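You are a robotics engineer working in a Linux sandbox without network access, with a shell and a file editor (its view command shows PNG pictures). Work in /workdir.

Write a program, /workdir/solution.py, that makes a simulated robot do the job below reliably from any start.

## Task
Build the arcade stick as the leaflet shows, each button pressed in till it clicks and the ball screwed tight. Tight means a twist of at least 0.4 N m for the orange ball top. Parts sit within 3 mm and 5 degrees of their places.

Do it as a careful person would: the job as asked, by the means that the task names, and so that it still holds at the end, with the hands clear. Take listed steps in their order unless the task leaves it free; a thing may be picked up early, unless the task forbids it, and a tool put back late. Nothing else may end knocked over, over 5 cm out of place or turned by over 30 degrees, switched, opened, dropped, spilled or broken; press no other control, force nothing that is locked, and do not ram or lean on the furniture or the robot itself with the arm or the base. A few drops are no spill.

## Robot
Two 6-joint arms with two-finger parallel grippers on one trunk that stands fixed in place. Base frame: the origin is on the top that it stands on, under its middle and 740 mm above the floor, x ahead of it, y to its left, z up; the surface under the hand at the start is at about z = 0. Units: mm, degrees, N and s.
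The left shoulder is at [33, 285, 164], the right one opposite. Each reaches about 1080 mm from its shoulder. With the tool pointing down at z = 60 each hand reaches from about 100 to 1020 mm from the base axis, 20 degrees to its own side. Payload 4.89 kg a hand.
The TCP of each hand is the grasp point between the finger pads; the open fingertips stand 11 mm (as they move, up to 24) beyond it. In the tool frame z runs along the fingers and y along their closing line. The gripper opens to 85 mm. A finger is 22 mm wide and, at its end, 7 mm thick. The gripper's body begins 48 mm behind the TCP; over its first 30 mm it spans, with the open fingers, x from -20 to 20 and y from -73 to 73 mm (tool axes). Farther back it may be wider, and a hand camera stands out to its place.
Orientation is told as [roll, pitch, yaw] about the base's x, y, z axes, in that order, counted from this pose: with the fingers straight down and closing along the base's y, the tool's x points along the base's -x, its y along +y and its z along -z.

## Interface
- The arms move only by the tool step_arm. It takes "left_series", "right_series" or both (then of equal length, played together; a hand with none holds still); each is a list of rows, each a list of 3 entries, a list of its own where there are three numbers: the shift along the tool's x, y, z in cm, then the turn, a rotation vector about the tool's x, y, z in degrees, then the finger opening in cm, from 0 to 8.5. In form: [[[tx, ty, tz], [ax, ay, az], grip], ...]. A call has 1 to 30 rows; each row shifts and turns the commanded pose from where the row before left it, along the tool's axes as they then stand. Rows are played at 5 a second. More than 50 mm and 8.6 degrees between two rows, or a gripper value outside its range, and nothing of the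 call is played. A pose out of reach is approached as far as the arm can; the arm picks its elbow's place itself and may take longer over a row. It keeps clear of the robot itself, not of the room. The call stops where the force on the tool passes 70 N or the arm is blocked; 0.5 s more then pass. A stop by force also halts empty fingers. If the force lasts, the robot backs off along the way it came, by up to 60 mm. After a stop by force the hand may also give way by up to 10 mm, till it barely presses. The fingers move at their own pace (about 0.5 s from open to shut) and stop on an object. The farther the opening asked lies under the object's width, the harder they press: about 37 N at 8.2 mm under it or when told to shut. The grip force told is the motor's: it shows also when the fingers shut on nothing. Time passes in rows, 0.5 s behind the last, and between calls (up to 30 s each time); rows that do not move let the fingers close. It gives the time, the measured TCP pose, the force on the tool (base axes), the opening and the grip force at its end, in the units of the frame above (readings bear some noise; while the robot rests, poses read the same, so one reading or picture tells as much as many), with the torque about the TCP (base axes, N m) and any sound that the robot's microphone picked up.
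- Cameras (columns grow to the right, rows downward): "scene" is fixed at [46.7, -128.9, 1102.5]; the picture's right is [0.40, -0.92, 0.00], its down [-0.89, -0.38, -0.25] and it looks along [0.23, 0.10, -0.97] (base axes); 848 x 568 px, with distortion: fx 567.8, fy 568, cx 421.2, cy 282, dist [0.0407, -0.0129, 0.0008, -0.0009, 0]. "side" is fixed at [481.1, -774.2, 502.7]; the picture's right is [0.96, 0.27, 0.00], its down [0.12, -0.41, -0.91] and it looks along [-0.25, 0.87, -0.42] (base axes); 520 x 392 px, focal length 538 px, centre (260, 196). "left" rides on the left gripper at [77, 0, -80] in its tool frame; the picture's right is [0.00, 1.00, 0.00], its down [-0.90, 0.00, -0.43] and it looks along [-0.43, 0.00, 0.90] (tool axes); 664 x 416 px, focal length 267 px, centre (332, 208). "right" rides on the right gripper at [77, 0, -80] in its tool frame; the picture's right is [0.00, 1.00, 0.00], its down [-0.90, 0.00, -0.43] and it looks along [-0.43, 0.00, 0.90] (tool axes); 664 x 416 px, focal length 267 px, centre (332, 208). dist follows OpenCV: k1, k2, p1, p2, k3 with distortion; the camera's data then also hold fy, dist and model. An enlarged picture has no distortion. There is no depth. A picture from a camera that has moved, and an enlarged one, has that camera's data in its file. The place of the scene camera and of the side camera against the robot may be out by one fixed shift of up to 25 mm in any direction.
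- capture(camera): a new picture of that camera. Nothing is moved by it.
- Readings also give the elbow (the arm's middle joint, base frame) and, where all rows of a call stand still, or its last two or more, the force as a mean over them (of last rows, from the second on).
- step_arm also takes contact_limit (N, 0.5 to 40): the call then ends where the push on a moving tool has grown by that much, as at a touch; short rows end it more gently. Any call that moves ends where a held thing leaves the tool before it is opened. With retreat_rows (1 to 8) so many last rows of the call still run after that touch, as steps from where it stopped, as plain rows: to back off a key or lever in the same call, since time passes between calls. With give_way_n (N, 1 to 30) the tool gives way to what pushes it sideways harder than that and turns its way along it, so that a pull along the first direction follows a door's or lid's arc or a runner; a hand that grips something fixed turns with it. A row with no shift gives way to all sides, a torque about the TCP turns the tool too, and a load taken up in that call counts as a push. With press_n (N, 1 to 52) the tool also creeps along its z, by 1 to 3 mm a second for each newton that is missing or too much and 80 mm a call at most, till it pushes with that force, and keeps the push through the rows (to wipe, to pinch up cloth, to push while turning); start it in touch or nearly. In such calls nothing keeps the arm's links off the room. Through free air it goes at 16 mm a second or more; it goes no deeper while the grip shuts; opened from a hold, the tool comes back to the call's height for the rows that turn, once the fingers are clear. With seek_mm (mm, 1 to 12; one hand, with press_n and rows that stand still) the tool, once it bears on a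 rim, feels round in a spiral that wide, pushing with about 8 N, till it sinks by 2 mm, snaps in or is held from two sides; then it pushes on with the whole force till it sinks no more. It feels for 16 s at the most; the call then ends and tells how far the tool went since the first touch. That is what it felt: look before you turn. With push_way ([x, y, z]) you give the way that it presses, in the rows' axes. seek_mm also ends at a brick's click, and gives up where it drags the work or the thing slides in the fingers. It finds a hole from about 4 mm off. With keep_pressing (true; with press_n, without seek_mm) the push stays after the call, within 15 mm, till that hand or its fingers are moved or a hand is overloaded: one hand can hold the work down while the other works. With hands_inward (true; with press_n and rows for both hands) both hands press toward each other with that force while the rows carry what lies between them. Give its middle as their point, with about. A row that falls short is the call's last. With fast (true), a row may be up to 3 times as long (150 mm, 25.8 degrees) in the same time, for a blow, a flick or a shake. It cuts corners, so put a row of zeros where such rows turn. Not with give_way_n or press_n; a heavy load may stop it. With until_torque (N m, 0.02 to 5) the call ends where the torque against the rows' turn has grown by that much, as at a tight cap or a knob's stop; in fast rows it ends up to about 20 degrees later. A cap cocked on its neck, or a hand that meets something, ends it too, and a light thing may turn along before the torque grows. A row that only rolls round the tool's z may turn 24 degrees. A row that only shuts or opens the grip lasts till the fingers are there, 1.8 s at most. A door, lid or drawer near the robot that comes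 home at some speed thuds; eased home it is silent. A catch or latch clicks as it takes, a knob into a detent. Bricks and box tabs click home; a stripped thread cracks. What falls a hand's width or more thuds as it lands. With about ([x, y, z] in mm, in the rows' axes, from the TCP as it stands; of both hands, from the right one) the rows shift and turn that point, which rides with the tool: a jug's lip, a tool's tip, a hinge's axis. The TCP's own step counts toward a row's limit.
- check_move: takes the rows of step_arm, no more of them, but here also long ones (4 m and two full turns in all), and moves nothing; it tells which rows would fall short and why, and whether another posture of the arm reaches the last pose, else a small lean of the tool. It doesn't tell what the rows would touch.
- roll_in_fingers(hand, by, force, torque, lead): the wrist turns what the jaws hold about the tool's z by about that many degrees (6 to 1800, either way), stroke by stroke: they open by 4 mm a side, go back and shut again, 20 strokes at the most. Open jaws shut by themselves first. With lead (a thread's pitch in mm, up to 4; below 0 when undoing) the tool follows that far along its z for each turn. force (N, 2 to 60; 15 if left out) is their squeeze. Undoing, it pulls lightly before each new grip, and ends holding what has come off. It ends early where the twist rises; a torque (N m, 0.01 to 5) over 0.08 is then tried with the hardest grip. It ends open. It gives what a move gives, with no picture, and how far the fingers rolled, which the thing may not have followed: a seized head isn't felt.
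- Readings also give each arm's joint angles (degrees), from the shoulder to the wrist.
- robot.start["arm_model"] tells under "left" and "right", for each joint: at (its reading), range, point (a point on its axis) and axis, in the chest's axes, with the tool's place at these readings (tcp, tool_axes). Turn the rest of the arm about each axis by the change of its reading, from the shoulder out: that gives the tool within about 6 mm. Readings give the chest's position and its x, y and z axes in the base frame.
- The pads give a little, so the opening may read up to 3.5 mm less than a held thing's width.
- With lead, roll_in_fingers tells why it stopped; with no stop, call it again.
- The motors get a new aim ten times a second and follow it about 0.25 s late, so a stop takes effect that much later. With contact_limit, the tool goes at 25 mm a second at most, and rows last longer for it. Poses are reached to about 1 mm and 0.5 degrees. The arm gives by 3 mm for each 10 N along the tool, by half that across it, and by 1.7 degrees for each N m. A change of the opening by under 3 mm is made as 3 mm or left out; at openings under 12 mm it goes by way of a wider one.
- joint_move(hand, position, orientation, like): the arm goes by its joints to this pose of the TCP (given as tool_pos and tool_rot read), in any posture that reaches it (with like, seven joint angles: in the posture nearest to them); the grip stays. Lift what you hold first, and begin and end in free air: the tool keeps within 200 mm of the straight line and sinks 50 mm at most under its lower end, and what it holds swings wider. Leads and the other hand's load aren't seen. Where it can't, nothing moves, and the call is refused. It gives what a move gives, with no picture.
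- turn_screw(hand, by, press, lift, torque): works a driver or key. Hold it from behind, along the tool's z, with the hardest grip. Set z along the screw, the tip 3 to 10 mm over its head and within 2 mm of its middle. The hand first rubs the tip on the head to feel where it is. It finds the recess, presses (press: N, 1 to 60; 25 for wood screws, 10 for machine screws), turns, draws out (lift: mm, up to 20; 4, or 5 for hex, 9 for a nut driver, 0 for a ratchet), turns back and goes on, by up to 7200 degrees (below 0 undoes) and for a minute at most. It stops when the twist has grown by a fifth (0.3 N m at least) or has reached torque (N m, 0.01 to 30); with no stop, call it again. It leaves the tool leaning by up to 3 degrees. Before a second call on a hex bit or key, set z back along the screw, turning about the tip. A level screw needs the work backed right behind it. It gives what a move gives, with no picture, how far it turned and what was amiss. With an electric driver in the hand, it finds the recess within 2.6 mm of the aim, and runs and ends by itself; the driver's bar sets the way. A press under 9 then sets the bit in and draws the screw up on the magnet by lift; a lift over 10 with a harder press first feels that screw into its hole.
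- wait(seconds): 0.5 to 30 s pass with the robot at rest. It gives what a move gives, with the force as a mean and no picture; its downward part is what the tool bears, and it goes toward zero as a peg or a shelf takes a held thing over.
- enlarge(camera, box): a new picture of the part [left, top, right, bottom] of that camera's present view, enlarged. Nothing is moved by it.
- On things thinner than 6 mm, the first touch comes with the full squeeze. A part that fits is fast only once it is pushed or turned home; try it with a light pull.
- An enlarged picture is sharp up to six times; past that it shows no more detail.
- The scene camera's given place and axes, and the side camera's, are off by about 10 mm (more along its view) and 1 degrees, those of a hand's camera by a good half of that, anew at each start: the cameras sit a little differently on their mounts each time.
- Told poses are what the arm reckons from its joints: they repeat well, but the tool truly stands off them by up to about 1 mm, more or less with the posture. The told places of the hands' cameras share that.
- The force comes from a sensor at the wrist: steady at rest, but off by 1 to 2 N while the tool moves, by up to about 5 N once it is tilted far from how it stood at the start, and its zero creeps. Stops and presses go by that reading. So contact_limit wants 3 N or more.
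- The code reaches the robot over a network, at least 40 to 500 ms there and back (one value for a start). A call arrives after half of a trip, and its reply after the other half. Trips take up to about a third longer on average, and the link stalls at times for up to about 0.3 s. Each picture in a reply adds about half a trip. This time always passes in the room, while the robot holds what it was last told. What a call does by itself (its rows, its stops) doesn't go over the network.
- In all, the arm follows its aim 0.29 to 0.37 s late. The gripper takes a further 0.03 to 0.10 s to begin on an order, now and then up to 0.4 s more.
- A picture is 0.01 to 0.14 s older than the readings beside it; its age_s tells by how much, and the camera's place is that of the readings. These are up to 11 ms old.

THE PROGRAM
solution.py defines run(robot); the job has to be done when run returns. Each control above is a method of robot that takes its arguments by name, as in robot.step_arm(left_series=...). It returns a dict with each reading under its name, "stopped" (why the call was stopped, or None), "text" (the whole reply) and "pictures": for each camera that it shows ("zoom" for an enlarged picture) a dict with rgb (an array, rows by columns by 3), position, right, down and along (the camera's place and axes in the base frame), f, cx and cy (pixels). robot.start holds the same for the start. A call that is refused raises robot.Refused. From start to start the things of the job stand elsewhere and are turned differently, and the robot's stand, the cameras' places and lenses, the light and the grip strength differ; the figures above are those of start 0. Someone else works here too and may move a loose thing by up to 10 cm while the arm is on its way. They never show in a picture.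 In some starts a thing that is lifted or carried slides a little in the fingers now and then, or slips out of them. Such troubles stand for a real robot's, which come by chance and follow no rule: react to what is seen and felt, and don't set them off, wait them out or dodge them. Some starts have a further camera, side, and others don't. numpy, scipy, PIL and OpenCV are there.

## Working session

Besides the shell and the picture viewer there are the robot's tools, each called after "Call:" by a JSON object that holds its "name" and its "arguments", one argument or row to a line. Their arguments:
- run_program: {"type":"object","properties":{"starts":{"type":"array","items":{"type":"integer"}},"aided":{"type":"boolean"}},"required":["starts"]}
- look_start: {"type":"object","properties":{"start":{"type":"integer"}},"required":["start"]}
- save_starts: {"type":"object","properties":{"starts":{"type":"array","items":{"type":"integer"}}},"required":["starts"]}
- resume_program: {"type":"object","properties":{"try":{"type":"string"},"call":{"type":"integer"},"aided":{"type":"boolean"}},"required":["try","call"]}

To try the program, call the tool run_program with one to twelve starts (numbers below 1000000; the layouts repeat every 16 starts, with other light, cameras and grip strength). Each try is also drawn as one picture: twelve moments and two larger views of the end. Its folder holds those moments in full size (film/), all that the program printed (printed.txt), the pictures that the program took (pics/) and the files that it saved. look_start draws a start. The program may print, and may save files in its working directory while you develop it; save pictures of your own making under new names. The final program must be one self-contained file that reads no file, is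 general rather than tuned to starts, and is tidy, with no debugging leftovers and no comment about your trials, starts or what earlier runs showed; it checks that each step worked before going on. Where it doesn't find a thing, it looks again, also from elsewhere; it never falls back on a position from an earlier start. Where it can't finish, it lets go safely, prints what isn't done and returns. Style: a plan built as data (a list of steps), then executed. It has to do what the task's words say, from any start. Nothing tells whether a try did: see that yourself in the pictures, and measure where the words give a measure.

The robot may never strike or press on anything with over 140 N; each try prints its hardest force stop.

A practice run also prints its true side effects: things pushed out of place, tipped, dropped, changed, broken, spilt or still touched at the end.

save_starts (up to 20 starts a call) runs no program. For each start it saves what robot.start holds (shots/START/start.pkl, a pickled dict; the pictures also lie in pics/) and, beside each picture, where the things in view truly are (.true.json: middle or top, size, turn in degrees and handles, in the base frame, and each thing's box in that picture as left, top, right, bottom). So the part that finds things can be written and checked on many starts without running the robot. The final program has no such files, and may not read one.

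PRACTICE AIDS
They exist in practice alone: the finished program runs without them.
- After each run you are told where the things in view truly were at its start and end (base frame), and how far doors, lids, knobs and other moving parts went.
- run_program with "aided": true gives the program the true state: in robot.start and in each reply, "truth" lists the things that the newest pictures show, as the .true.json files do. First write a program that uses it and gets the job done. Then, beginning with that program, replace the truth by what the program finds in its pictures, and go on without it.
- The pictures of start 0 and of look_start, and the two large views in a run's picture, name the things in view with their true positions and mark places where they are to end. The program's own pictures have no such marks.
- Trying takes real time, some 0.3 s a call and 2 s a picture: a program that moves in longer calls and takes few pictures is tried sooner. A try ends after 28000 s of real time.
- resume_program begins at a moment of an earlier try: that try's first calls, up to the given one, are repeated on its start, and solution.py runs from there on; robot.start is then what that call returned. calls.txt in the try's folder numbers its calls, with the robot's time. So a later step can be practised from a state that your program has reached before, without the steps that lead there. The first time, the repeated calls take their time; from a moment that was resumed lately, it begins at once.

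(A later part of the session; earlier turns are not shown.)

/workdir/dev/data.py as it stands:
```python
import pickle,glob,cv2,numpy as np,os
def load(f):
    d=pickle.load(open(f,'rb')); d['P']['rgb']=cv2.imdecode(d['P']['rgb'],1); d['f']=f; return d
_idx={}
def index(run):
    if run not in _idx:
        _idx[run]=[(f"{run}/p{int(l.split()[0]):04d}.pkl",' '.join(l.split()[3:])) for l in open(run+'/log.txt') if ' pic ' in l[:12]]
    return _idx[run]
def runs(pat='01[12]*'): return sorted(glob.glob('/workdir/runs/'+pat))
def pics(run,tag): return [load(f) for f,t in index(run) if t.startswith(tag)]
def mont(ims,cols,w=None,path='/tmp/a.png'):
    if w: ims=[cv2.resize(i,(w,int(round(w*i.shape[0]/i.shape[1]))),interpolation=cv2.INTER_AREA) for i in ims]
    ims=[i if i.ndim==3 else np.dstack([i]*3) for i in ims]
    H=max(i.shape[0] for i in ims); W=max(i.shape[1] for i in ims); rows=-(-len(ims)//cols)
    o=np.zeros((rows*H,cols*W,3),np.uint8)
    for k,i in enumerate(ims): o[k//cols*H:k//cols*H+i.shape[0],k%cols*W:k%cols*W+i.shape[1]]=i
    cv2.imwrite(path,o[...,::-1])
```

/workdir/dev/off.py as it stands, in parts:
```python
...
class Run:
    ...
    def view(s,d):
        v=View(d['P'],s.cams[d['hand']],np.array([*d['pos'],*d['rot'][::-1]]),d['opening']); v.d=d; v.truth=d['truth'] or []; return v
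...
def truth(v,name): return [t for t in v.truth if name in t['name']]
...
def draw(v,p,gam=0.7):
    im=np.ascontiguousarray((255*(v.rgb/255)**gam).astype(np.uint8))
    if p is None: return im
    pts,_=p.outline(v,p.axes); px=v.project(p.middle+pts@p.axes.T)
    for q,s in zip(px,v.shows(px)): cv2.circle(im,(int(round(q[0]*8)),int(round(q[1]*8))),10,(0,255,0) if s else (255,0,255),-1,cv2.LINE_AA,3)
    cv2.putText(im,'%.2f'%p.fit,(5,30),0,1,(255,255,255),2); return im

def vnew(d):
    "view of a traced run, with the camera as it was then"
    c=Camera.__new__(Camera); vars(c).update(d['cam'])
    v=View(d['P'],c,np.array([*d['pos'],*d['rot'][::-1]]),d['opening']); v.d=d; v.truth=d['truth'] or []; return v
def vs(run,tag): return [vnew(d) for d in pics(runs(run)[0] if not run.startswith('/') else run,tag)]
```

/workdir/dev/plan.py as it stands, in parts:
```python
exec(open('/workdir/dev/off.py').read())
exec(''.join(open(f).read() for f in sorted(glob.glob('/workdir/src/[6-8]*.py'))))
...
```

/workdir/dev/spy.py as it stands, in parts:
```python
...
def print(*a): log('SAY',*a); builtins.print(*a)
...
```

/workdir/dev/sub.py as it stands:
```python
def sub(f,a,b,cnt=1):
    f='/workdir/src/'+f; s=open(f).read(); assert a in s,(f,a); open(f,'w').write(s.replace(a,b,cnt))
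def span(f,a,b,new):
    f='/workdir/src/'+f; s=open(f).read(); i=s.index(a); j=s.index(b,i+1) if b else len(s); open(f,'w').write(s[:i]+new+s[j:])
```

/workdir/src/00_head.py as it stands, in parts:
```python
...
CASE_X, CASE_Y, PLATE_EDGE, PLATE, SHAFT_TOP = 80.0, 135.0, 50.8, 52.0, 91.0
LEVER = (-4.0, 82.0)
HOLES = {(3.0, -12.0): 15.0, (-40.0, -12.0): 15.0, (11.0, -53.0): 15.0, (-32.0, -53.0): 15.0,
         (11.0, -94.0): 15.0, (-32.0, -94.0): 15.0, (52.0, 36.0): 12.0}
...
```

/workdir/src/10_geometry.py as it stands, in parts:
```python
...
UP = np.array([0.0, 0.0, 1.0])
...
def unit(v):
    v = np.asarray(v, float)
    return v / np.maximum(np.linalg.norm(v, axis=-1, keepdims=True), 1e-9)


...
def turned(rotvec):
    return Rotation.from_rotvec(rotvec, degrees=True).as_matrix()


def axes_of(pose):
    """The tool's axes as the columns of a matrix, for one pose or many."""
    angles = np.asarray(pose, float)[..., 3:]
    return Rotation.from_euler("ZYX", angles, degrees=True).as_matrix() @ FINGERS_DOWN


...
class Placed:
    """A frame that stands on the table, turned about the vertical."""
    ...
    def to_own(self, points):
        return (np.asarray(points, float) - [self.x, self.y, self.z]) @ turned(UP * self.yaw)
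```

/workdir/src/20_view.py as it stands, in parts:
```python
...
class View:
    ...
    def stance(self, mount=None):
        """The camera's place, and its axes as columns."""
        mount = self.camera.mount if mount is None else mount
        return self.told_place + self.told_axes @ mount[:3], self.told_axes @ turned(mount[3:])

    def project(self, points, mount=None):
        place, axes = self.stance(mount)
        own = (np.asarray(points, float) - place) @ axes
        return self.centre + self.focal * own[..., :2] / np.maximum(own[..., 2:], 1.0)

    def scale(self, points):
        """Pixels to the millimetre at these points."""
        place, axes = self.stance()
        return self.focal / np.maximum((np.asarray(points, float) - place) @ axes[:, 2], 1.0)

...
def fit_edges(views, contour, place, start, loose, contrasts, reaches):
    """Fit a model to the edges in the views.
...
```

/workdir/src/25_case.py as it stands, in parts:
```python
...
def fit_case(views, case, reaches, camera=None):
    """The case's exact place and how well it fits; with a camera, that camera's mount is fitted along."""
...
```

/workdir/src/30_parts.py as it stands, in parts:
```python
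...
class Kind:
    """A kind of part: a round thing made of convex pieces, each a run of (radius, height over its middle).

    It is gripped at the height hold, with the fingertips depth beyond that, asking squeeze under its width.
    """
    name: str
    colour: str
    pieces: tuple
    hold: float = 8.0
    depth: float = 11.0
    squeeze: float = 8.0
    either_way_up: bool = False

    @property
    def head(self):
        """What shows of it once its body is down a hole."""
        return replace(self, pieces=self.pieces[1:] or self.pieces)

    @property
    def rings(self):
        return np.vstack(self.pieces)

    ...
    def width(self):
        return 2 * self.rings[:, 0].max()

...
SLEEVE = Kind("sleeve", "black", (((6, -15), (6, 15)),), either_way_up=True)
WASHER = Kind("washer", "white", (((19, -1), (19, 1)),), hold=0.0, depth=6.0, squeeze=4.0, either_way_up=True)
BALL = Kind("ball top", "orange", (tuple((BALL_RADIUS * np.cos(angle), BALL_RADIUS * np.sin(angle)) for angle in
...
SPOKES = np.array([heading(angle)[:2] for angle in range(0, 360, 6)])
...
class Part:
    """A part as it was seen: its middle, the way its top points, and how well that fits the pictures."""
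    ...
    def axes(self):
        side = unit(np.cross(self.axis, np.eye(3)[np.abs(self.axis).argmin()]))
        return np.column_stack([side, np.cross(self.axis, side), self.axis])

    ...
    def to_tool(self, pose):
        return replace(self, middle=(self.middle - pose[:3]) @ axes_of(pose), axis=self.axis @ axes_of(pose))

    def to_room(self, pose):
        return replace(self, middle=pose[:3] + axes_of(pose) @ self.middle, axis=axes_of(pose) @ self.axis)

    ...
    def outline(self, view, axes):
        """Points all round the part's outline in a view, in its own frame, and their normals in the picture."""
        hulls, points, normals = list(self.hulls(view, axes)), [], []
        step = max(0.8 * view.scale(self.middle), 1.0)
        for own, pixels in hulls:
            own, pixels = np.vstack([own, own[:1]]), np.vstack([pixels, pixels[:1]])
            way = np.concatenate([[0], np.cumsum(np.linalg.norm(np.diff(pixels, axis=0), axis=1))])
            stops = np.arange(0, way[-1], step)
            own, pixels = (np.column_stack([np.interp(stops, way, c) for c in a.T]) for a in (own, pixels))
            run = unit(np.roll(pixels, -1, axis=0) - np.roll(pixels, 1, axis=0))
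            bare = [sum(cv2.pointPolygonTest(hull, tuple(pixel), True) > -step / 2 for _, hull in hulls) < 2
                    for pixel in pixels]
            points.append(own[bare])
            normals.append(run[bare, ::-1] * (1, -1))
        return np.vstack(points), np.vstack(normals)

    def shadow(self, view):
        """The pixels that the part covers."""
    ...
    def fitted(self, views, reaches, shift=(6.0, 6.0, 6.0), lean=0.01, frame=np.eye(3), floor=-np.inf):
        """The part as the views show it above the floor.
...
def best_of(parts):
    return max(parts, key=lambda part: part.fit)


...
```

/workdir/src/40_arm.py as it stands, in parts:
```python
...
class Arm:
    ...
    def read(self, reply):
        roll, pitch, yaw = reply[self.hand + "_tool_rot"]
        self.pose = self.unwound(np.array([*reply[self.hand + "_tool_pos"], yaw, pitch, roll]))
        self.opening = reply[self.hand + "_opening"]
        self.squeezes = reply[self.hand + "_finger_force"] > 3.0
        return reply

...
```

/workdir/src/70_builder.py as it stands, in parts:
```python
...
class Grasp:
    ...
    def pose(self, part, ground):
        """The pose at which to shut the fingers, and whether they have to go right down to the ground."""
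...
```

```bash
cd /workdir
cat > /tmp/e.py <<'EOF'
exec(open('/workdir/dev/sub.py').read())
sub('30_parts.py','''    either_way_up: bool = False
''','''    either_way_up: bool = False
    window: float = 0.0
''')
sub('30_parts.py','''    It is gripped at the height hold, with the fingertips depth beyond that, asking squeeze under its width.
''','''    It is gripped at the height hold, with the fingertips depth beyond that, asking squeeze under its width.
    window is the radius of a hole that can be seen through.
''')
sub('30_parts.py','''WASHER = Kind("washer", "white", (((19, -1), (19, 1)),), hold=0.0, depth=6.0, squeeze=4.0, either_way_up=True)''',
'''WASHER = Kind("washer", "white", (((19, -1), (19, 1)),), hold=0.0, depth=6.0, squeeze=4.0, either_way_up=True,
              window=6.5)''')
sub('30_parts.py','''        return np.vstack(points), np.vstack(normals)

    def shadow''','''        if self.kind.window:
            rings = [np.column_stack([self.kind.window * SPOKES, np.full(len(SPOKES), z)])
                     for z in self.kind.rings[:, 1]]
            shown = [np.float32(view.project(self.middle + ring @ axes.T)) for ring in rings]
            for own, pixels, other in zip(rings, shown, shown[::-1]):
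                normal = unit(np.roll(pixels, -1, axis=0) - np.roll(pixels, 1, axis=0))[:, ::-1] * (1, -1)
                normal *= np.sign(((pixels.mean(axis=0) - pixels) * normal).sum(axis=1, keepdims=True))
                bare = [cv2.pointPolygonTest(other, tuple(pixel), False) > 0 for pixel in pixels]
                points.append(own[bare])
                normals.append(normal[bare])
        return np.vstack(points), np.vstack(normals)

    def shadow''')
EOF
python3 /tmp/e.py
cat > /tmp/t18.py <<'EOF'
exec(open('/workdir/dev/off.py').read())
import sys
def hold(part,v,sw=(0,)):
    tool=axes_of(v.pose); views=[v]; floor=53
    slid = best_of(replace(part, middle=part.middle + slide * tool[:, 2]).fitted(views, (3, 1.5, 1), shift=(0.05, 1.5, 4), frame=tool, floor=floor) for slide in (0, 5, 10, -5))
    free = best_of(replace(slid, axis=turned(a * tool[:, 1]+b*tool[:,0]) @ slid.axis).fitted(views, (4, 2, 1, 1), shift=(2, 2, 4), lean=8, frame=tool, floor=floor) for a in sw for b in sw)
    return slid,free
ims=[]
for run in runs('01[67]*'):
    V=[v for v in vs(run,'check_holdZ washer') if v.pose[2]>112]
    if '017' in run: V=V[:1]+V[2:8:2]
    for v in V[:4]:
        t=truth(v,'washer')[0]; out=[]
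        for w in (0,6.5):
            p=Part(replace(WASHER,window=w),np.array([0,0,16.5]),-UP).to_room(v.pose)
            s,f=hold(p,v,(0,) if t['tilt']<8 else (-20,0,20)); out+=[s.to_tool(v.pose).middle,'%.2f'%s.fit,f.to_tool(v.pose).middle,'%.2f t%.0f'%(f.fit,f.tilt),'|']
        print(run[-7:],t['tilt'],*out); ims.append(draw(v,f)[:,100:560])
mont(ims[:24],8,200)
EOF
python3 /tmp/t18.py; for r in 016_start12 016_start1 016_start3 016_start14; do grep "^# check_hold" runs/$r/log.txt | sed -E 's/.*\[ *([-0-9.]+) +([-0-9.]+) +([-0-9.]+) *\] ax.*/\2/' | tr '\n' ' '; echo; done
```

```text
_start1 3 [ 0.   -0.93 16.61] 0.99 [ 0.11 -0.95 16.46] 0.99 t3 | [ 0.01 -0.97 16.57] 0.98 [ 0.25 -0.95 16.25] 0.98 t3 |
_start1 3 [-0.   -1.49 16.34] 1.00 [-0.25 -1.4  16.67] 1.00 t3 | [ 0.   -1.43 16.31] 0.99 [-0.18 -1.41 16.56] 1.00 t3 |
start11 1 [ 0.02 -0.25 17.24] 1.00 [ 0.68 -0.2  16.58] 0.99 t1 | [ 0.02 -0.26 17.19] 0.99 [ 0.89 -0.19 16.28] 0.98 t0 |
start11 0 [ 0.02 -0.86 17.14] 1.00 [ 0.69 -0.85 16.48] 0.98 t0 | [ 0.03 -0.88 17.14] 0.99 [ 0.76 -0.85 16.39] 0.99 t0 |
start12 3 [-0.01  1.81 15.68] 0.90 [-0.64  1.73 16.45] 0.99 t3 | [-0.    1.74 15.62] 0.91 [-0.62  1.71 16.43] 0.99 t3 |
start12 3 [-0.    1.81 15.71] 0.92 [-0.38  1.87 16.21] 0.98 t3 | [-0.    1.84 15.72] 0.95 [-0.4   1.88 16.24] 0.98 t3 |
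start12 34 [ 0.   -0.18 11.2 ] 0.30 [ 1.19 -1.   12.38] 0.70 t31 | [-0.    0.24 10.89] 0.31 [0.49 3.01 8.58] 0.36 t26 |
start12 40 [ 0.   -0.22 23.78] 0.18 [ 0.11 -0.26 23.36] 0.30 t20 | [-0.    0.22 28.3 ] 0.18 [ 0.64  0.99 29.03] 0.32 t3 |
start14 2 [ 0.01  0.03 17.02] 1.00 [ 0.46  0.05 16.51] 1.00 t2 | [ 0.01  0.09 17.06] 0.96 [ 0.44  0.07 16.56] 0.97 t2 |
start14 1 [ 0.01 -0.44 17.04] 0.79 [-0.49 -0.37 17.52] 0.88 t3 | [ 0.01 -0.42 17.05] 0.87 [-0.16 -0.37 17.22] 0.92 t2 |
start15 1 [ 0.01  0.39 17.12] 1.00 [ 0.46  0.31 16.58] 1.00 t2 | [ 0.02  0.36 17.09] 0.99 [ 0.52  0.3  16.48] 1.00 t2 |
start15 2 [ 0.02  0.45 16.62] 0.97 [ 0.33  0.46 16.26] 0.98 t2 | [ 0.02  0.46 16.6 ] 0.98 [ 0.45  0.45 16.1 ] 0.98 t2 |
start15 33 [ 0.   -0.44  9.42] 0.22 [ 2.1  -1.61 12.14] 0.69 t30 | [ 0.   -0.74 11.04] 0.20 [ 0.14  2.21 10.4 ] 0.38 t24 |
_start3 2 [ 0.    1.12 15.42] 0.99 [-0.33  1.17 15.92] 0.97 t2 | [ 0.01  1.17 15.43] 0.99 [-0.29  1.17 15.87] 0.97 t2 |
_start3 3 [ 0.    0.72 15.45] 0.99 [-0.42  0.79 16.07] 0.97 t3 | [ 0.01  0.77 15.45] 0.99 [-0.38  0.79 16.01] 0.97 t3 |
start12 2 [ 0.    1.06 16.3 ] 1.00 [-0.06  1.   16.39] 1.00 t2 | [ 0.01  1.02 16.27] 0.99 [ 0.06  1.   16.24] 0.99 t2 |
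start12 2 [ 0.    1.27 16.05] 0.92 [ 0.04  1.34 15.96] 0.98 t2 | [ 0.01  1.29 16.02] 0.93 [ 0.17  1.34 15.81] 0.99 t2 |
start12 2 [ 0.    1.26 15.75] 0.95 [-0.05  1.3  15.8 ] 1.00 t2 | [ 0.01  1.3  15.65] 0.97 [ 0.05  1.3  15.67] 0.99 t2 |
start12 3 [-0.    0.93 15.58] 0.97 [-0.15  0.97 15.76] 0.98 t3 | [ 0.    0.96 15.55] 0.98 [-0.06  0.98 15.64] 0.99 t3 |
_start2 3 [ 0.    0.55 16.04] 0.95 [ 0.17  0.64 15.81] 0.99 t3 | [ 0.01  0.62 16.  ] 0.99 [ 0.18  0.63 15.81] 0.99 t3 |
_start2 21 [-0.   -1.1   8.19] 0.37 [ 0.57  0.61 13.48] 0.93 t21 | [-0.    0.35 11.56] 0.26 [ 0.33  0.63 13.79] 0.96 t20 |
_start2 21 [-0.   -1.51 20.37] 0.15 [ 0.02 -1.99 20.15] 0.30 t13 | [-0.   -1.44 20.36] 0.14 [ 0.63 -3.23 22.31] 0.23 t9 |
_start2 20 [-0.   -0.91 20.54] 0.17 [ 0.25 -2.24 21.38] 0.27 t15 | [-0.   -1.53 20.68] 0.17 [-1.15 -2.75 21.93] 0.22 t19 |
1.6 2.2 1.5 1.5 1.6 1.3 1.7 1.8 1.4 1.8 1.7 0.8 0.8 0.6 0. 1.1 1.7 1.4 1.8 1.7 1.5 1.6 1.9 1.9 1.9 1.9 1.9 1.9 1.9 1.4 1.9 1.6 1.7 0.6 
-1.6 -1.5 -1.5 -1.1 -1. -0.9 -1. -1. -1.1 -1.3 -1.4 -1.4 -1. -1.2 -0.7 -1.3 -1. -1.3 -1.6 -1. -1.5 -0.9 -1.3 -0.9 
1.2 1.1 1. 1. 0.8 1. 1.4 1.1 0.9 0.9 0.9 0.9 0.6 1. 1. 0.8 0.9 1.1 0.8 1.3 1. 1.2 1.2 
-0.4 -0.4 -0.3 -0.1 -0.2 0.2 -0.2 -0.8 -0.6 -0.7 -0.7 -0.2 -0.9 -0.9 -0.5 -0.4 -0.5 0. 0. -0.4 -0.1 -0.1 -0.1 
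```

View /tmp/a.png

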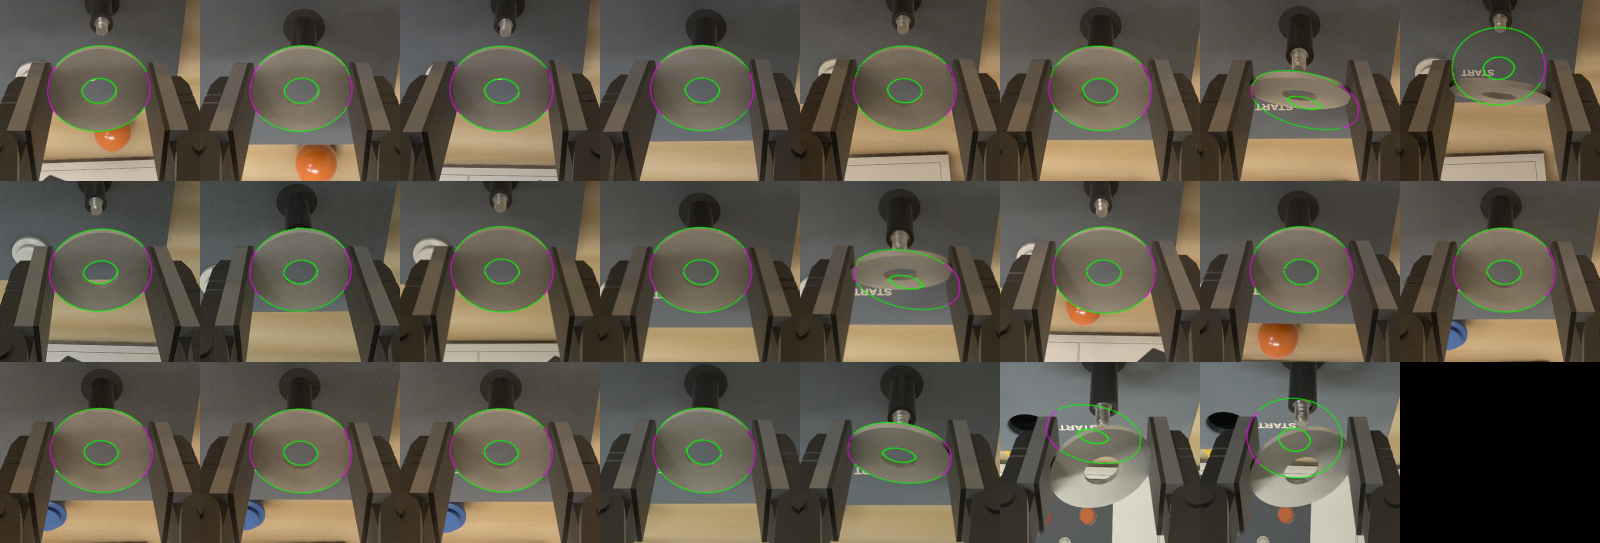

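```bash
cd /workdir && cat > /tmp/e.py <<'EOF'
exec(open('/workdir/dev/sub.py').read())
sub('30_parts.py','''    window: float = 0.0
''','')
sub('30_parts.py','''    window is the radius of a hole that can be seen through.
''','')
sub('30_parts.py',''', either_way_up=True,
              window=6.5)''',''', either_way_up=True)''')
span('30_parts.py','        if self.kind.window:','        return np.vstack(points), np.vstack(normals)','')
EOF
python3 /tmp/e.py
cat > /tmp/t17.py <<'EOF'
exec(open('/workdir/dev/off.py').read())
run=runs('016_start3')[0]
for f,t in index(run)[10:52]:
    v=vnew(load(f)); d=v.told_place-axes_of(v.pose)@v.camera.place-v.pose[:3]
    print(t[:14].ljust(14),v.pose,d,v.d['P']['age_s'])
print(v.camera.place)
EOF
python3 /tmp/t17.py
```

```text
inspectW red b [169.9   8.5 136.  104.8   0.3   0.2] [ 1.1   1.89 -0.11] 0.015
inspectZ red b [169.9   8.5 136.  104.8   0.3   0.2] [ 1.2   1.89 -0.01] 0.041
inspectW red b [138.2  20.3 135.8  30.    0.    0. ] [0.52 0.22 0.1 ] 0.04
inspectZ red b [138.2  20.3 135.8  30.    0.    0. ] [0.52 0.22 0.1 ] 0.033
pickZ red butt [163.9  35.7  69.8 -29.7   0.1   0.1] [-0.93  0.16 -0.14] 0.028
check_holdZ re [302.4 -26.8 154.3   0.1  -0.1   0.3] [-0.46  0.16  0.13] 0.02
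measure_caseW  [302.4 -26.8 154.3   0.1  -0.1   0.3] [-0.46  0.16  0.23] 0.037
check_holdZ re [301.4 -27.   99.2   0.6  -0.1  -0.2] [-0.15  0.13 -0.26] 0.03
measure_caseW  [301.4 -27.   99.2   0.6  -0.1  -0.2] [-0.25  0.13 -0.16] 0.036
check_holdZ re [301.6 -28.2  75.5   1.8   0.    0.5] [-0.22 -0.07 -0.01] 0.033
at_seatW red b [274.4 -27.6 163.    0.2   0.1   0. ] [-0.14 -0.03 -0.13] 0.015
at_seatZ red b [274.4 -27.6 163.    0.2   0.1   0. ] [-0.14 -0.03 -0.13] 0.041
at_seatW red b [296.1 -54.3 163.3  74.8   0.1   0.1] [ 0.9   1.16 -0.04] 0.04
at_seatZ red b [296.1 -54.3 163.3  74.8   0.1   0.1] [ 0.8   1.16 -0.04] 0.033
inspectW red b [414.8 -48.9 136.6  74.8   0.1   0. ] [ 1.03  1.23 -0.13] 0.025
inspectZ red b [414.8 -48.9 136.6  74.8   0.1   0. ] [ 1.03  1.13 -0.33] 0.028
inspectW red b [392.3 -21.2 135.2   0.    0.   -0.1] [-0.   -0.24 -0.1 ] 0.04
inspectZ red b [392.3 -21.2 135.2   0.    0.   -0.1] [ 0.1  -0.44  0.1 ] 0.043
pickZ red butt [419.8 -20.5  71.    0.1   0.   -0.1] [-0.2  -0.11  0.  ] 0.021
check_holdZ re [259.6 -27.  154.8   0.6   0.2  -0.2] [-0.07  0.12 -0.06] 0.037
measure_caseW  [259.6 -27.  154.8   0.6   0.2  -0.2] [ 0.13  0.12 -0.06] 0.023
check_holdZ re [259.4 -26.8  99.    0.1  -0.1   0.2] [-0.26 -0.08 -0.17] 0.027
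measure_caseW  [259.4 -26.8  99.    0.1  -0.1   0.2] [-0.26 -0.08 -0.07] 0.023
at_seatW red b [230.5 -27.2 162.8   0.   -0.1  -0.3] [-0.26  0.28  0.04] 0.02
at_seatZ red b [230.5 -27.2 162.8   0.   -0.1  -0.3] [-0.26  0.28  0.04] 0.046
at_seatW red b [252.6 -54.3 163.2  74.8  -0.2   0.5] [ 0.76  1.22 -0.24] 0.022
at_seatZ red b [252.6 -54.3 163.2  74.8  -0.2   0.5] [ 0.76  1.22 -0.24] 0.015
inspectW yello [ 411.6 -206.7  137.1   75.3    0.    -0.4] [0.67 1.3  0.21] 0.015
inspectZ yello [ 411.6 -206.7  137.1   75.3    0.    -0.4] [0.47 1.4  0.11] 0.041
inspectW yello [ 442.5 -190.6  135.8  149.9    0.1    0.2] [ 0.03  2.18 -0.34] 0.017
inspectZ yello [ 442.5 -190.6  135.8  149.9    0.1    0.2] [ 0.03  2.18 -0.24] 0.043
pickZ yellow b [ 417.5 -179.1   69.7   -0.1    0.     0.1] [-0.1   0.01 -0.2 ] 0.04
check_holdZ ye [310.9 -66.7 154.7   0.4   0.3  -0.3] [-0.31  0.11 -0.19] 0.039
measure_caseW  [310.9 -66.7 154.7   0.4   0.3  -0.3] [-0.31  0.11 -0.29] 0.045
check_holdZ ye [310.  -68.2  98.8   0.4  -0.3   0.2] [0.33 0.52 0.  ] 0.039
measure_caseW  [310.  -68.2  98.8   0.4  -0.3   0.2] [0.33 0.52 0.  ] 0.035
at_seatW yello [282.1 -68.4 163.2   0.    0.1   0. ] [-0.14 -0.1  -0.13] 0.029
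at_seatZ yello [282.1 -68.4 163.2   0.    0.1   0. ] [-0.14 -0.1  -0.13] 0.022
at_seatW yello [304.7 -95.8 162.8  75.1   0.   -0.1] [0.62 1.14 0.  ] 0.044
at_seatZ yello [304.7 -95.8 162.8  75.1   0.   -0.1] [0.52 1.14 0.  ] 0.037
inspectW yello [ 330.  -315.4  136.1   75.    -0.1    0. ] [ 0.85  0.97 -0.37] 0.024
inspectZ yello [ 330.  -315.4  136.1   75.    -0.1    0. ] [ 0.75  1.07 -0.37] 0.027
[ 77.1   1.3 -80.7]
```

```bash
cd /workdir && cat > /tmp/t19.py <<'EOF'
exec(open('/workdir/dev/off.py').read())
import copy
from multiprocessing import Pool
def one(run):
    out=[run[-8:]]
    allv=vs(run,'calibrateW')+vs(run,'measure_caseW')+vs(run,'at_seatW')
    allv=[v for v in allv if v.d['hand']=='right']
    A=np.vstack([np.hstack([axes_of(v.pose),np.eye(3)]) for v in allv]+[np.hstack([np.zeros((3,3)),0.05*np.eye(3)])]); b=np.concatenate([v.told_place-v.pose[:3] for v in allv]+[np.zeros(3)])
    x=np.linalg.lstsq(A,b,rcond=None)[0]; out+=['place',x[:3],'d',x[3:],'res',(A@x-b)[:-3].reshape(-1,3).std(0)]
    t=truth(allv[0],'case')[0]['centre']
    for mode in 'ab':
        cam=copy.copy(allv[0].camera); cam.mount=np.zeros(6)
        for v in allv:
            v.camera=cam
            if mode=='b': v.told_place=v.pose[:3]+axes_of(v.pose)@cam.place; v.told_axes=axes_of(v.pose)@cam.axes
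        c,f=fit_case([v for v in allv if v.d['tag'].startswith('calib')],Placed(t[0],t[1],0),(16,12,8,4,2,1.2,1.2),cam)
        M=[v for v in allv if v.d['tag'].startswith('measure')]
        R=np.array([[q.x-t[0],q.y-t[1],q.yaw] for v in M for q,f in [fit_case([v],c,(6,3,1.5,1.2))]])
        hi=np.array([v.pose[2]>140 for v in M])
        out+=['\n  ',mode,'mount',cam.mount,'hi',R[hi].mean(0),R[hi].std(0),'lo',R[~hi].mean(0),R[~hi].std(0)]
    return ' '.join(map(str,out))
with Pool(6) as p:
    for s in p.map(one,[r for r in runs('016*') if not r.endswith('start2')]): print(s)
EOF
nproc; python3 /tmp/t19.py
```

```text
2
6_start1 place [ 76.83  -0.01 -81.27] d [-0.02 -1.38 -0.62] res [0.15 0.22 0.23] 
   a mount [ 1.63  1.48  1.61 -0.34  0.27  0.01] hi [ 0.24 -0.9   0.23] [0.28 0.13 0.04] lo [ 0.43 -0.89  0.2 ] [0.43 0.12 0.07] 
   b mount [ 2.94  1.6   1.87 -0.27  0.19 -0.11] hi [0.17 0.19 0.31] [0.46 0.43 0.1 ] lo [0.29 0.57 0.32] [0.61 0.22 0.06]
_start11 place [ 76.83  -0.01 -82.3 ] d [-0.98 -0.23 -1.88] res [0.21 0.17 0.17] 
   a mount [ 5.44  1.34  9.24 -0.33  0.54  0.05] hi [-1.06  0.12  0.5 ] [0.55 0.35 0.05] lo [-1.08 -0.04  0.47] [0.55 0.24 0.07] 
   b mount [ 5.79  2.79  9.76 -0.18  0.41  0.1 ] hi [-0.07 -0.12  0.39] [0.68 0.53 0.08] lo [-0.12  0.1   0.37] [0.56 0.29 0.06]
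_start12 place [ 76.86   0.06 -79.74] d [0.28 1.06 0.78] res [0.2  0.17 0.18] 
   a mount [ 0.78 -1.51  4.97 -0.75  0.18  0.06] hi [-0.8   1.62  0.14] [0.32 0.14 0.1 ] lo [-0.56  1.77  0.16] [0.45 0.07 0.08] 
   b mount [-0.11 -1.74  4.93 -0.82  0.17  0.  ] hi [-0.72  0.37  0.17] [0.48 0.31 0.08] lo [-0.74  0.56  0.22] [0.54 0.31 0.05]
_start14 place [ 76.82  -0.06 -81.31] d [ 0.92  0.04 -0.86] res [0.16 0.2  0.18] 
   a mount [-5.45 -6.33 12.37 -0.28 -0.12  0.43] hi [ 0.94 -0.34 -0.6 ] [0.57 0.29 0.04] lo [ 0.86 -0.29 -0.62] [0.52 0.27 0.05] 
   b mount [-5.01 -7.26 12.17 -0.25 -0.06  0.09] hi [-0.1   0.01 -0.27] [0.43 0.32 0.12] lo [ 0.22  0.17 -0.2 ] [0.44 0.47 0.07]
_start15 place [ 76.91   0.04 -80.72] d [ 1.1   0.22 -0.14] res [0.17 0.17 0.15] 
   a mount [-0.83 -1.21 -1.2  -0.55 -0.19 -0.06] hi [ 1.18  0.46 -0.31] [0.4  0.26 0.04] lo [ 1.11  0.4  -0.31] [0.31 0.12 0.07] 
   b mount [-1.15 -2.11 -1.81 -0.51 -0.17 -0.03] hi [ 0.02  0.04 -0.33] [0.48 0.29 0.06] lo [-0.05 -0.06 -0.31] [0.49 0.28 0.06]
6_start3 place [ 76.92   0.08 -80.62] d [-0.34  1.29  0.04] res [0.19 0.13 0.18] 
   a mount [-3.28  3.01  8.04 -0.22 -0.55 -0.19] hi [-0.67  0.74  0.3 ] [0.34 0.25 0.07] lo [-0.59  0.71  0.29] [0.49 0.2  0.16] 
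   b mount [-3.65  2.85  8.04 -0.3  -0.63 -0.35] hi [-0.56 -0.26  0.41] [0.54 0.36 0.08] lo [-0.32  0.03  0.4 ] [0.69 0.34 0.12]
```

```bash
cd /workdir
cat > /tmp/t20.py <<'EOF'
exec(open('/workdir/dev/off.py').read())
def fit_hole(view,centre,radius):
    ring=np.column_stack([SPOKES,np.zeros(len(SPOKES))])
    ring=ring[ring@unit((view.stance()[0]-centre)*(1,1,0))>0.1]
    def place(values,view,points): return view.project(centre+[*values,0]+radius*points),float(view.scale(centre))
    def contour(values,view):
        t=np.cross(UP,ring); run=unit(place(values,view,ring+0.01*t)[0]-place(values,view,ring)[0])
        return ring,run[:,::-1]*(-1,1)
    values,fit=fit_edges([view],contour,place,[0,0],[3,3],((0,0,0.5),),(3,1.5,1,1))
    return values,fit,place(values,view,ring)[0]
ims=[]
for run in runs('016*'):
    if run.endswith('start2'): continue
    idx=index(run); out=[]
    for k,(f,t) in enumerate(idx):
        if t.startswith('check_holdZ') and idx[k+1][1].startswith('measure'):
            v=vnew(load(f))
            if v.pose[2]>140: continue
            w=vnew(load(idx[k+1][0])); tc=truth(w,'case')[0]['centre']
            c,_=fit_case([w],Placed(tc[0],tc[1],0),(6,3,1.5,1.2))
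            H={**HOLES,LEVER:12.0}; own=c.to_own(v.pose[:3])[:2]; h=min(H,key=lambda h:np.hypot(*(own-h)))
            d,fit,px=fit_hole(v,c.to_room([*h,PLATE]),H[h]); out.append('%s %s %.1f|'%(t.split()[1][:3],np.round(d,1),fit))
            im=draw(v,None)
            for q in px: cv2.circle(im,tuple(np.int32(q)),2,(0,255,0),-1)
            if run.endswith('start3'): ims.append(im[:260,130:530])
    print(run[-7:],*out)
mont(ims,4,400)
EOF
python3 /tmp/t20.py;  grep -h "seek_mm" runs/016_start3/log.txt | sed -E 's/.* t [0-9.]+ (\[[^]]*\]).*touch/\1/' | cut -c1-60
```

```text
_start1 red [-0.4 -0.2] 1.0| red [-0.2 -0.3] 1.0| yel [-0.3  0.1] 1.0| yel [-0.4 -0.7] 1.0| blu [-0.3  0.1] 1.0| blu [-0.3 -0.1] 1.0| whi [-0.4  0.1] 1.0| sle [0.9 0.3] 0.5| was [0.6 0.1] 0.7| bal [0. 0.] 0.0|
start11 red [-0.6 -0.2] 1.0| red [-0.2 -0.6] 1.0| yel [-0.7 -0.4] 1.0| yel [-0.3 -0.7] 1.0| blu [-0.5  0. ] 1.0| blu [-1.3  0. ] 1.0| whi [-0.6 -0.3] 1.0| sle [1.5 0. ] 0.6| sle [1.  0.1] 0.6| was [ 1.3 -0.1] 0.7| bal [0. 0.] 0.0|
start12 red [-0.5 -0.2] 1.0| red [-0.2 -0.3] 1.0| yel [-0.4 -0. ] 1.0| yel [-0.3 -0.3] 1.0| blu [-0.3  0. ] 1.0| blu [-1.1 -0.1] 0.9| whi [-0.6 -0.1] 1.0| sle [0.9 0.1] 0.6| was [0.7 0.2] 0.6| was [ 0.7 -0. ] 0.6| was [0.8 0.2] 0.7| was [0.9 0.2] 0.7| was [0.7 0.3] 0.7|
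start14 red [-0.6  0. ] 1.0| red [ 0.2 -0.3] 1.0| yel [-0.7 -0.4] 1.0| yel [-0.1 -0.2] 1.0| blu [-0.5 -0.1] 1.0| blu [ 0. -0.] 1.0| whi [-0.7 -0.2] 1.0| sle [1.6 0.4] 0.5| was [0.6 0.1] 0.7| bal [0. 0.] 0.0|
start15 red [-0.4 -0.5] 1.0| red [-0.2 -0.6] 1.0| yel [-0.5 -0.3] 0.9| yel [-0.6 -0.7] 1.0| blu [-0.3 -0. ] 1.0| blu [-0.2 -0.1] 1.0| whi [-0.4 -0.2] 1.0| sle [1.7 0.4] 0.5| was [0.9 0.2] 0.7| was [1.2 0.1] 0.7| bal [0. 0.] 0.0|
_start3 red [-0.5 -0.2] 1.0| red [ 0.1 -0.4] 1.0| yel [-0.4  0. ] 1.0| yel [-1.5 -0.4] 1.0| blu [-0.5  0. ] 1.0| blu [-1.3 -0.1] 1.0| whi [-0.5 -0.2] 1.0| sle [1.1 0.3] 0.7| was [1.1 0.1] 0.7| bal [0. 0.] 0.0|
[301.6, -28.2, 75.5]: [-0.4, -0.6, 0.2] stopped in row 3 (ri
[294.8, 65.8, 74.8]: [-0.6, -1.0, 0.1] stopped in row 3 (rig
[293.1, 66.7, 114.9]: [0.1, 0.0, 0.0] stopped in row 3 (righ
```

View /tmp/a.png

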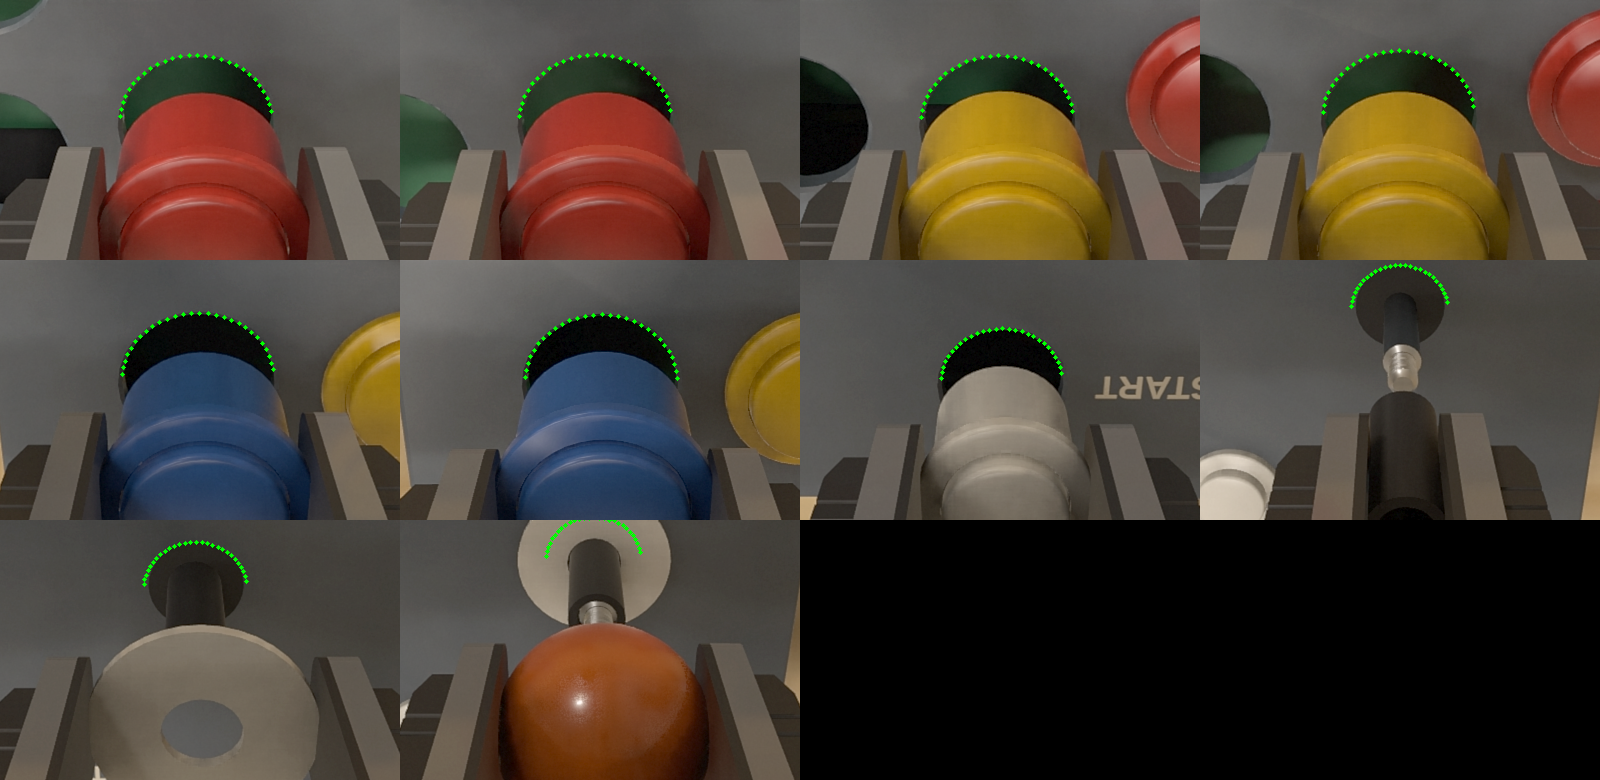

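```bash
cd /workdir && python3 - <<'EOF'
s=open('/tmp/t20.py').read()
s=s.replace("centre+[*values,0]+radius*points","centre+[*values[:2],0]+(radius+values[2])*points").replace("[0,0],[3,3]","[0,0,0],[3,3,2]").replace("LEVER:12.0","LEVER:11.0").replace(">0.1]",">-0.05]")
open('/tmp/t20.py','w').write(s)
EOF
python3 /tmp/t20.py
```

```text
_start1 red [-0.  -0.3  0.3] 1.0| red [ 0.1 -0.3  0.2] 1.0| yel [ 0.1 -0.1  0.3] 0.9| yel [-0.1 -0.8  0.3] 1.0| blu [-0.5  0.1 -0.2] 1.0| blu [-0.7 -0.1 -0.3] 1.0| whi [-0.7  0.1 -0.2] 1.0| sle [-0.4  0.2 -0.1] 0.9| was [-0.6  0.1 -0. ] 1.0| bal [0. 0. 0.] 0.0|
start11 red [-0.2 -0.3  0.3] 0.9| red [ 0.1 -0.7  0.3] 1.0| yel [-0.4 -0.5  0.3] 1.0| yel [ 0.1 -0.7  0.3] 1.0| blu [-0.9  0.1 -0.3] 1.0| blu [-1.6  0.1 -0.3] 1.0| whi [-0.9 -0.2 -0.2] 1.0| sle [-0.   0.1 -0. ] 1.0| sle [-0.4  0.1 -0.1] 0.9| was [ 0.1 -0.  -0. ] 1.0| bal [0. 0. 0.] 0.0|
start12 red [-0.1 -0.3  0.3] 1.0| red [ 0.3 -0.3  0.3] 1.0| yel [-0.7  0.1 -0.3] 0.9| yel [ 0.1 -0.3  0.3] 1.0| blu [-0.7  0.  -0.4] 1.0| blu [-1.3  0.  -0.2] 1.0| whi [-0.8 -0.1 -0.2] 1.0| sle [-0.7  0.2 -0. ] 1.0| was [-0.5  0.1  0. ] 1.0| was [-0.4  0.   0. ] 1.0| was [-0.3  0.2  0. ] 1.0| was [-0.3  0.2  0. ] 1.0| was [-0.4  0.1 -0. ] 1.0|
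start14 red [-0.1 -0.   0.4] 0.9| red [ 0.6 -0.4  0.3] 1.0| yel [-1.  -0.2 -0.2] 0.9| yel [ 0.3 -0.3  0.3] 0.9| blu [-0.7 -0.  -0.2] 1.0| blu [-0.3  0.  -0.3] 1.0| whi [-0.9 -0.2 -0.2] 1.0| sle [-0.4  0.3 -0. ] 1.0| was [-0.6  0.1 -0. ] 1.0| bal [0. 0. 0.] 0.0|
start15 red [ 0.1 -0.5  0.4] 0.9| red [ 0.1 -0.6  0.3] 1.0| yel [-0.3 -0.4  0.1] 0.9| yel [-0.3 -0.7  0.3] 1.0| blu [-0.5  0.  -0.2] 1.0| blu [-0.6 -0.1 -0.3] 1.0| whi [-0.7 -0.1 -0.2] 1.0| sle [ 0.4  0.3 -0.1] 0.9| was [-0.3  0.2 -0. ] 1.0| was [-0.   0.1 -0. ] 1.0| bal [-0.2 -0.6 -4.1] 1.0|
_start3 red [-0.2 -0.3  0.3] 1.0| red [ 0.4 -0.5  0.2] 0.9| yel [-0.1 -0.1  0.3] 0.9| yel [-1.1 -0.4  0.3] 1.0| blu [-0.8  0.  -0.2] 1.0| blu [-1.7 -0.1 -0.3] 1.0| whi [-0.8 -0.2 -0.2] 1.0| sle [-0.1  0.2 -0. ] 1.0| was [-0.1  0.1 -0. ] 1.0| bal [0. 0. 0.] 0.0|
```

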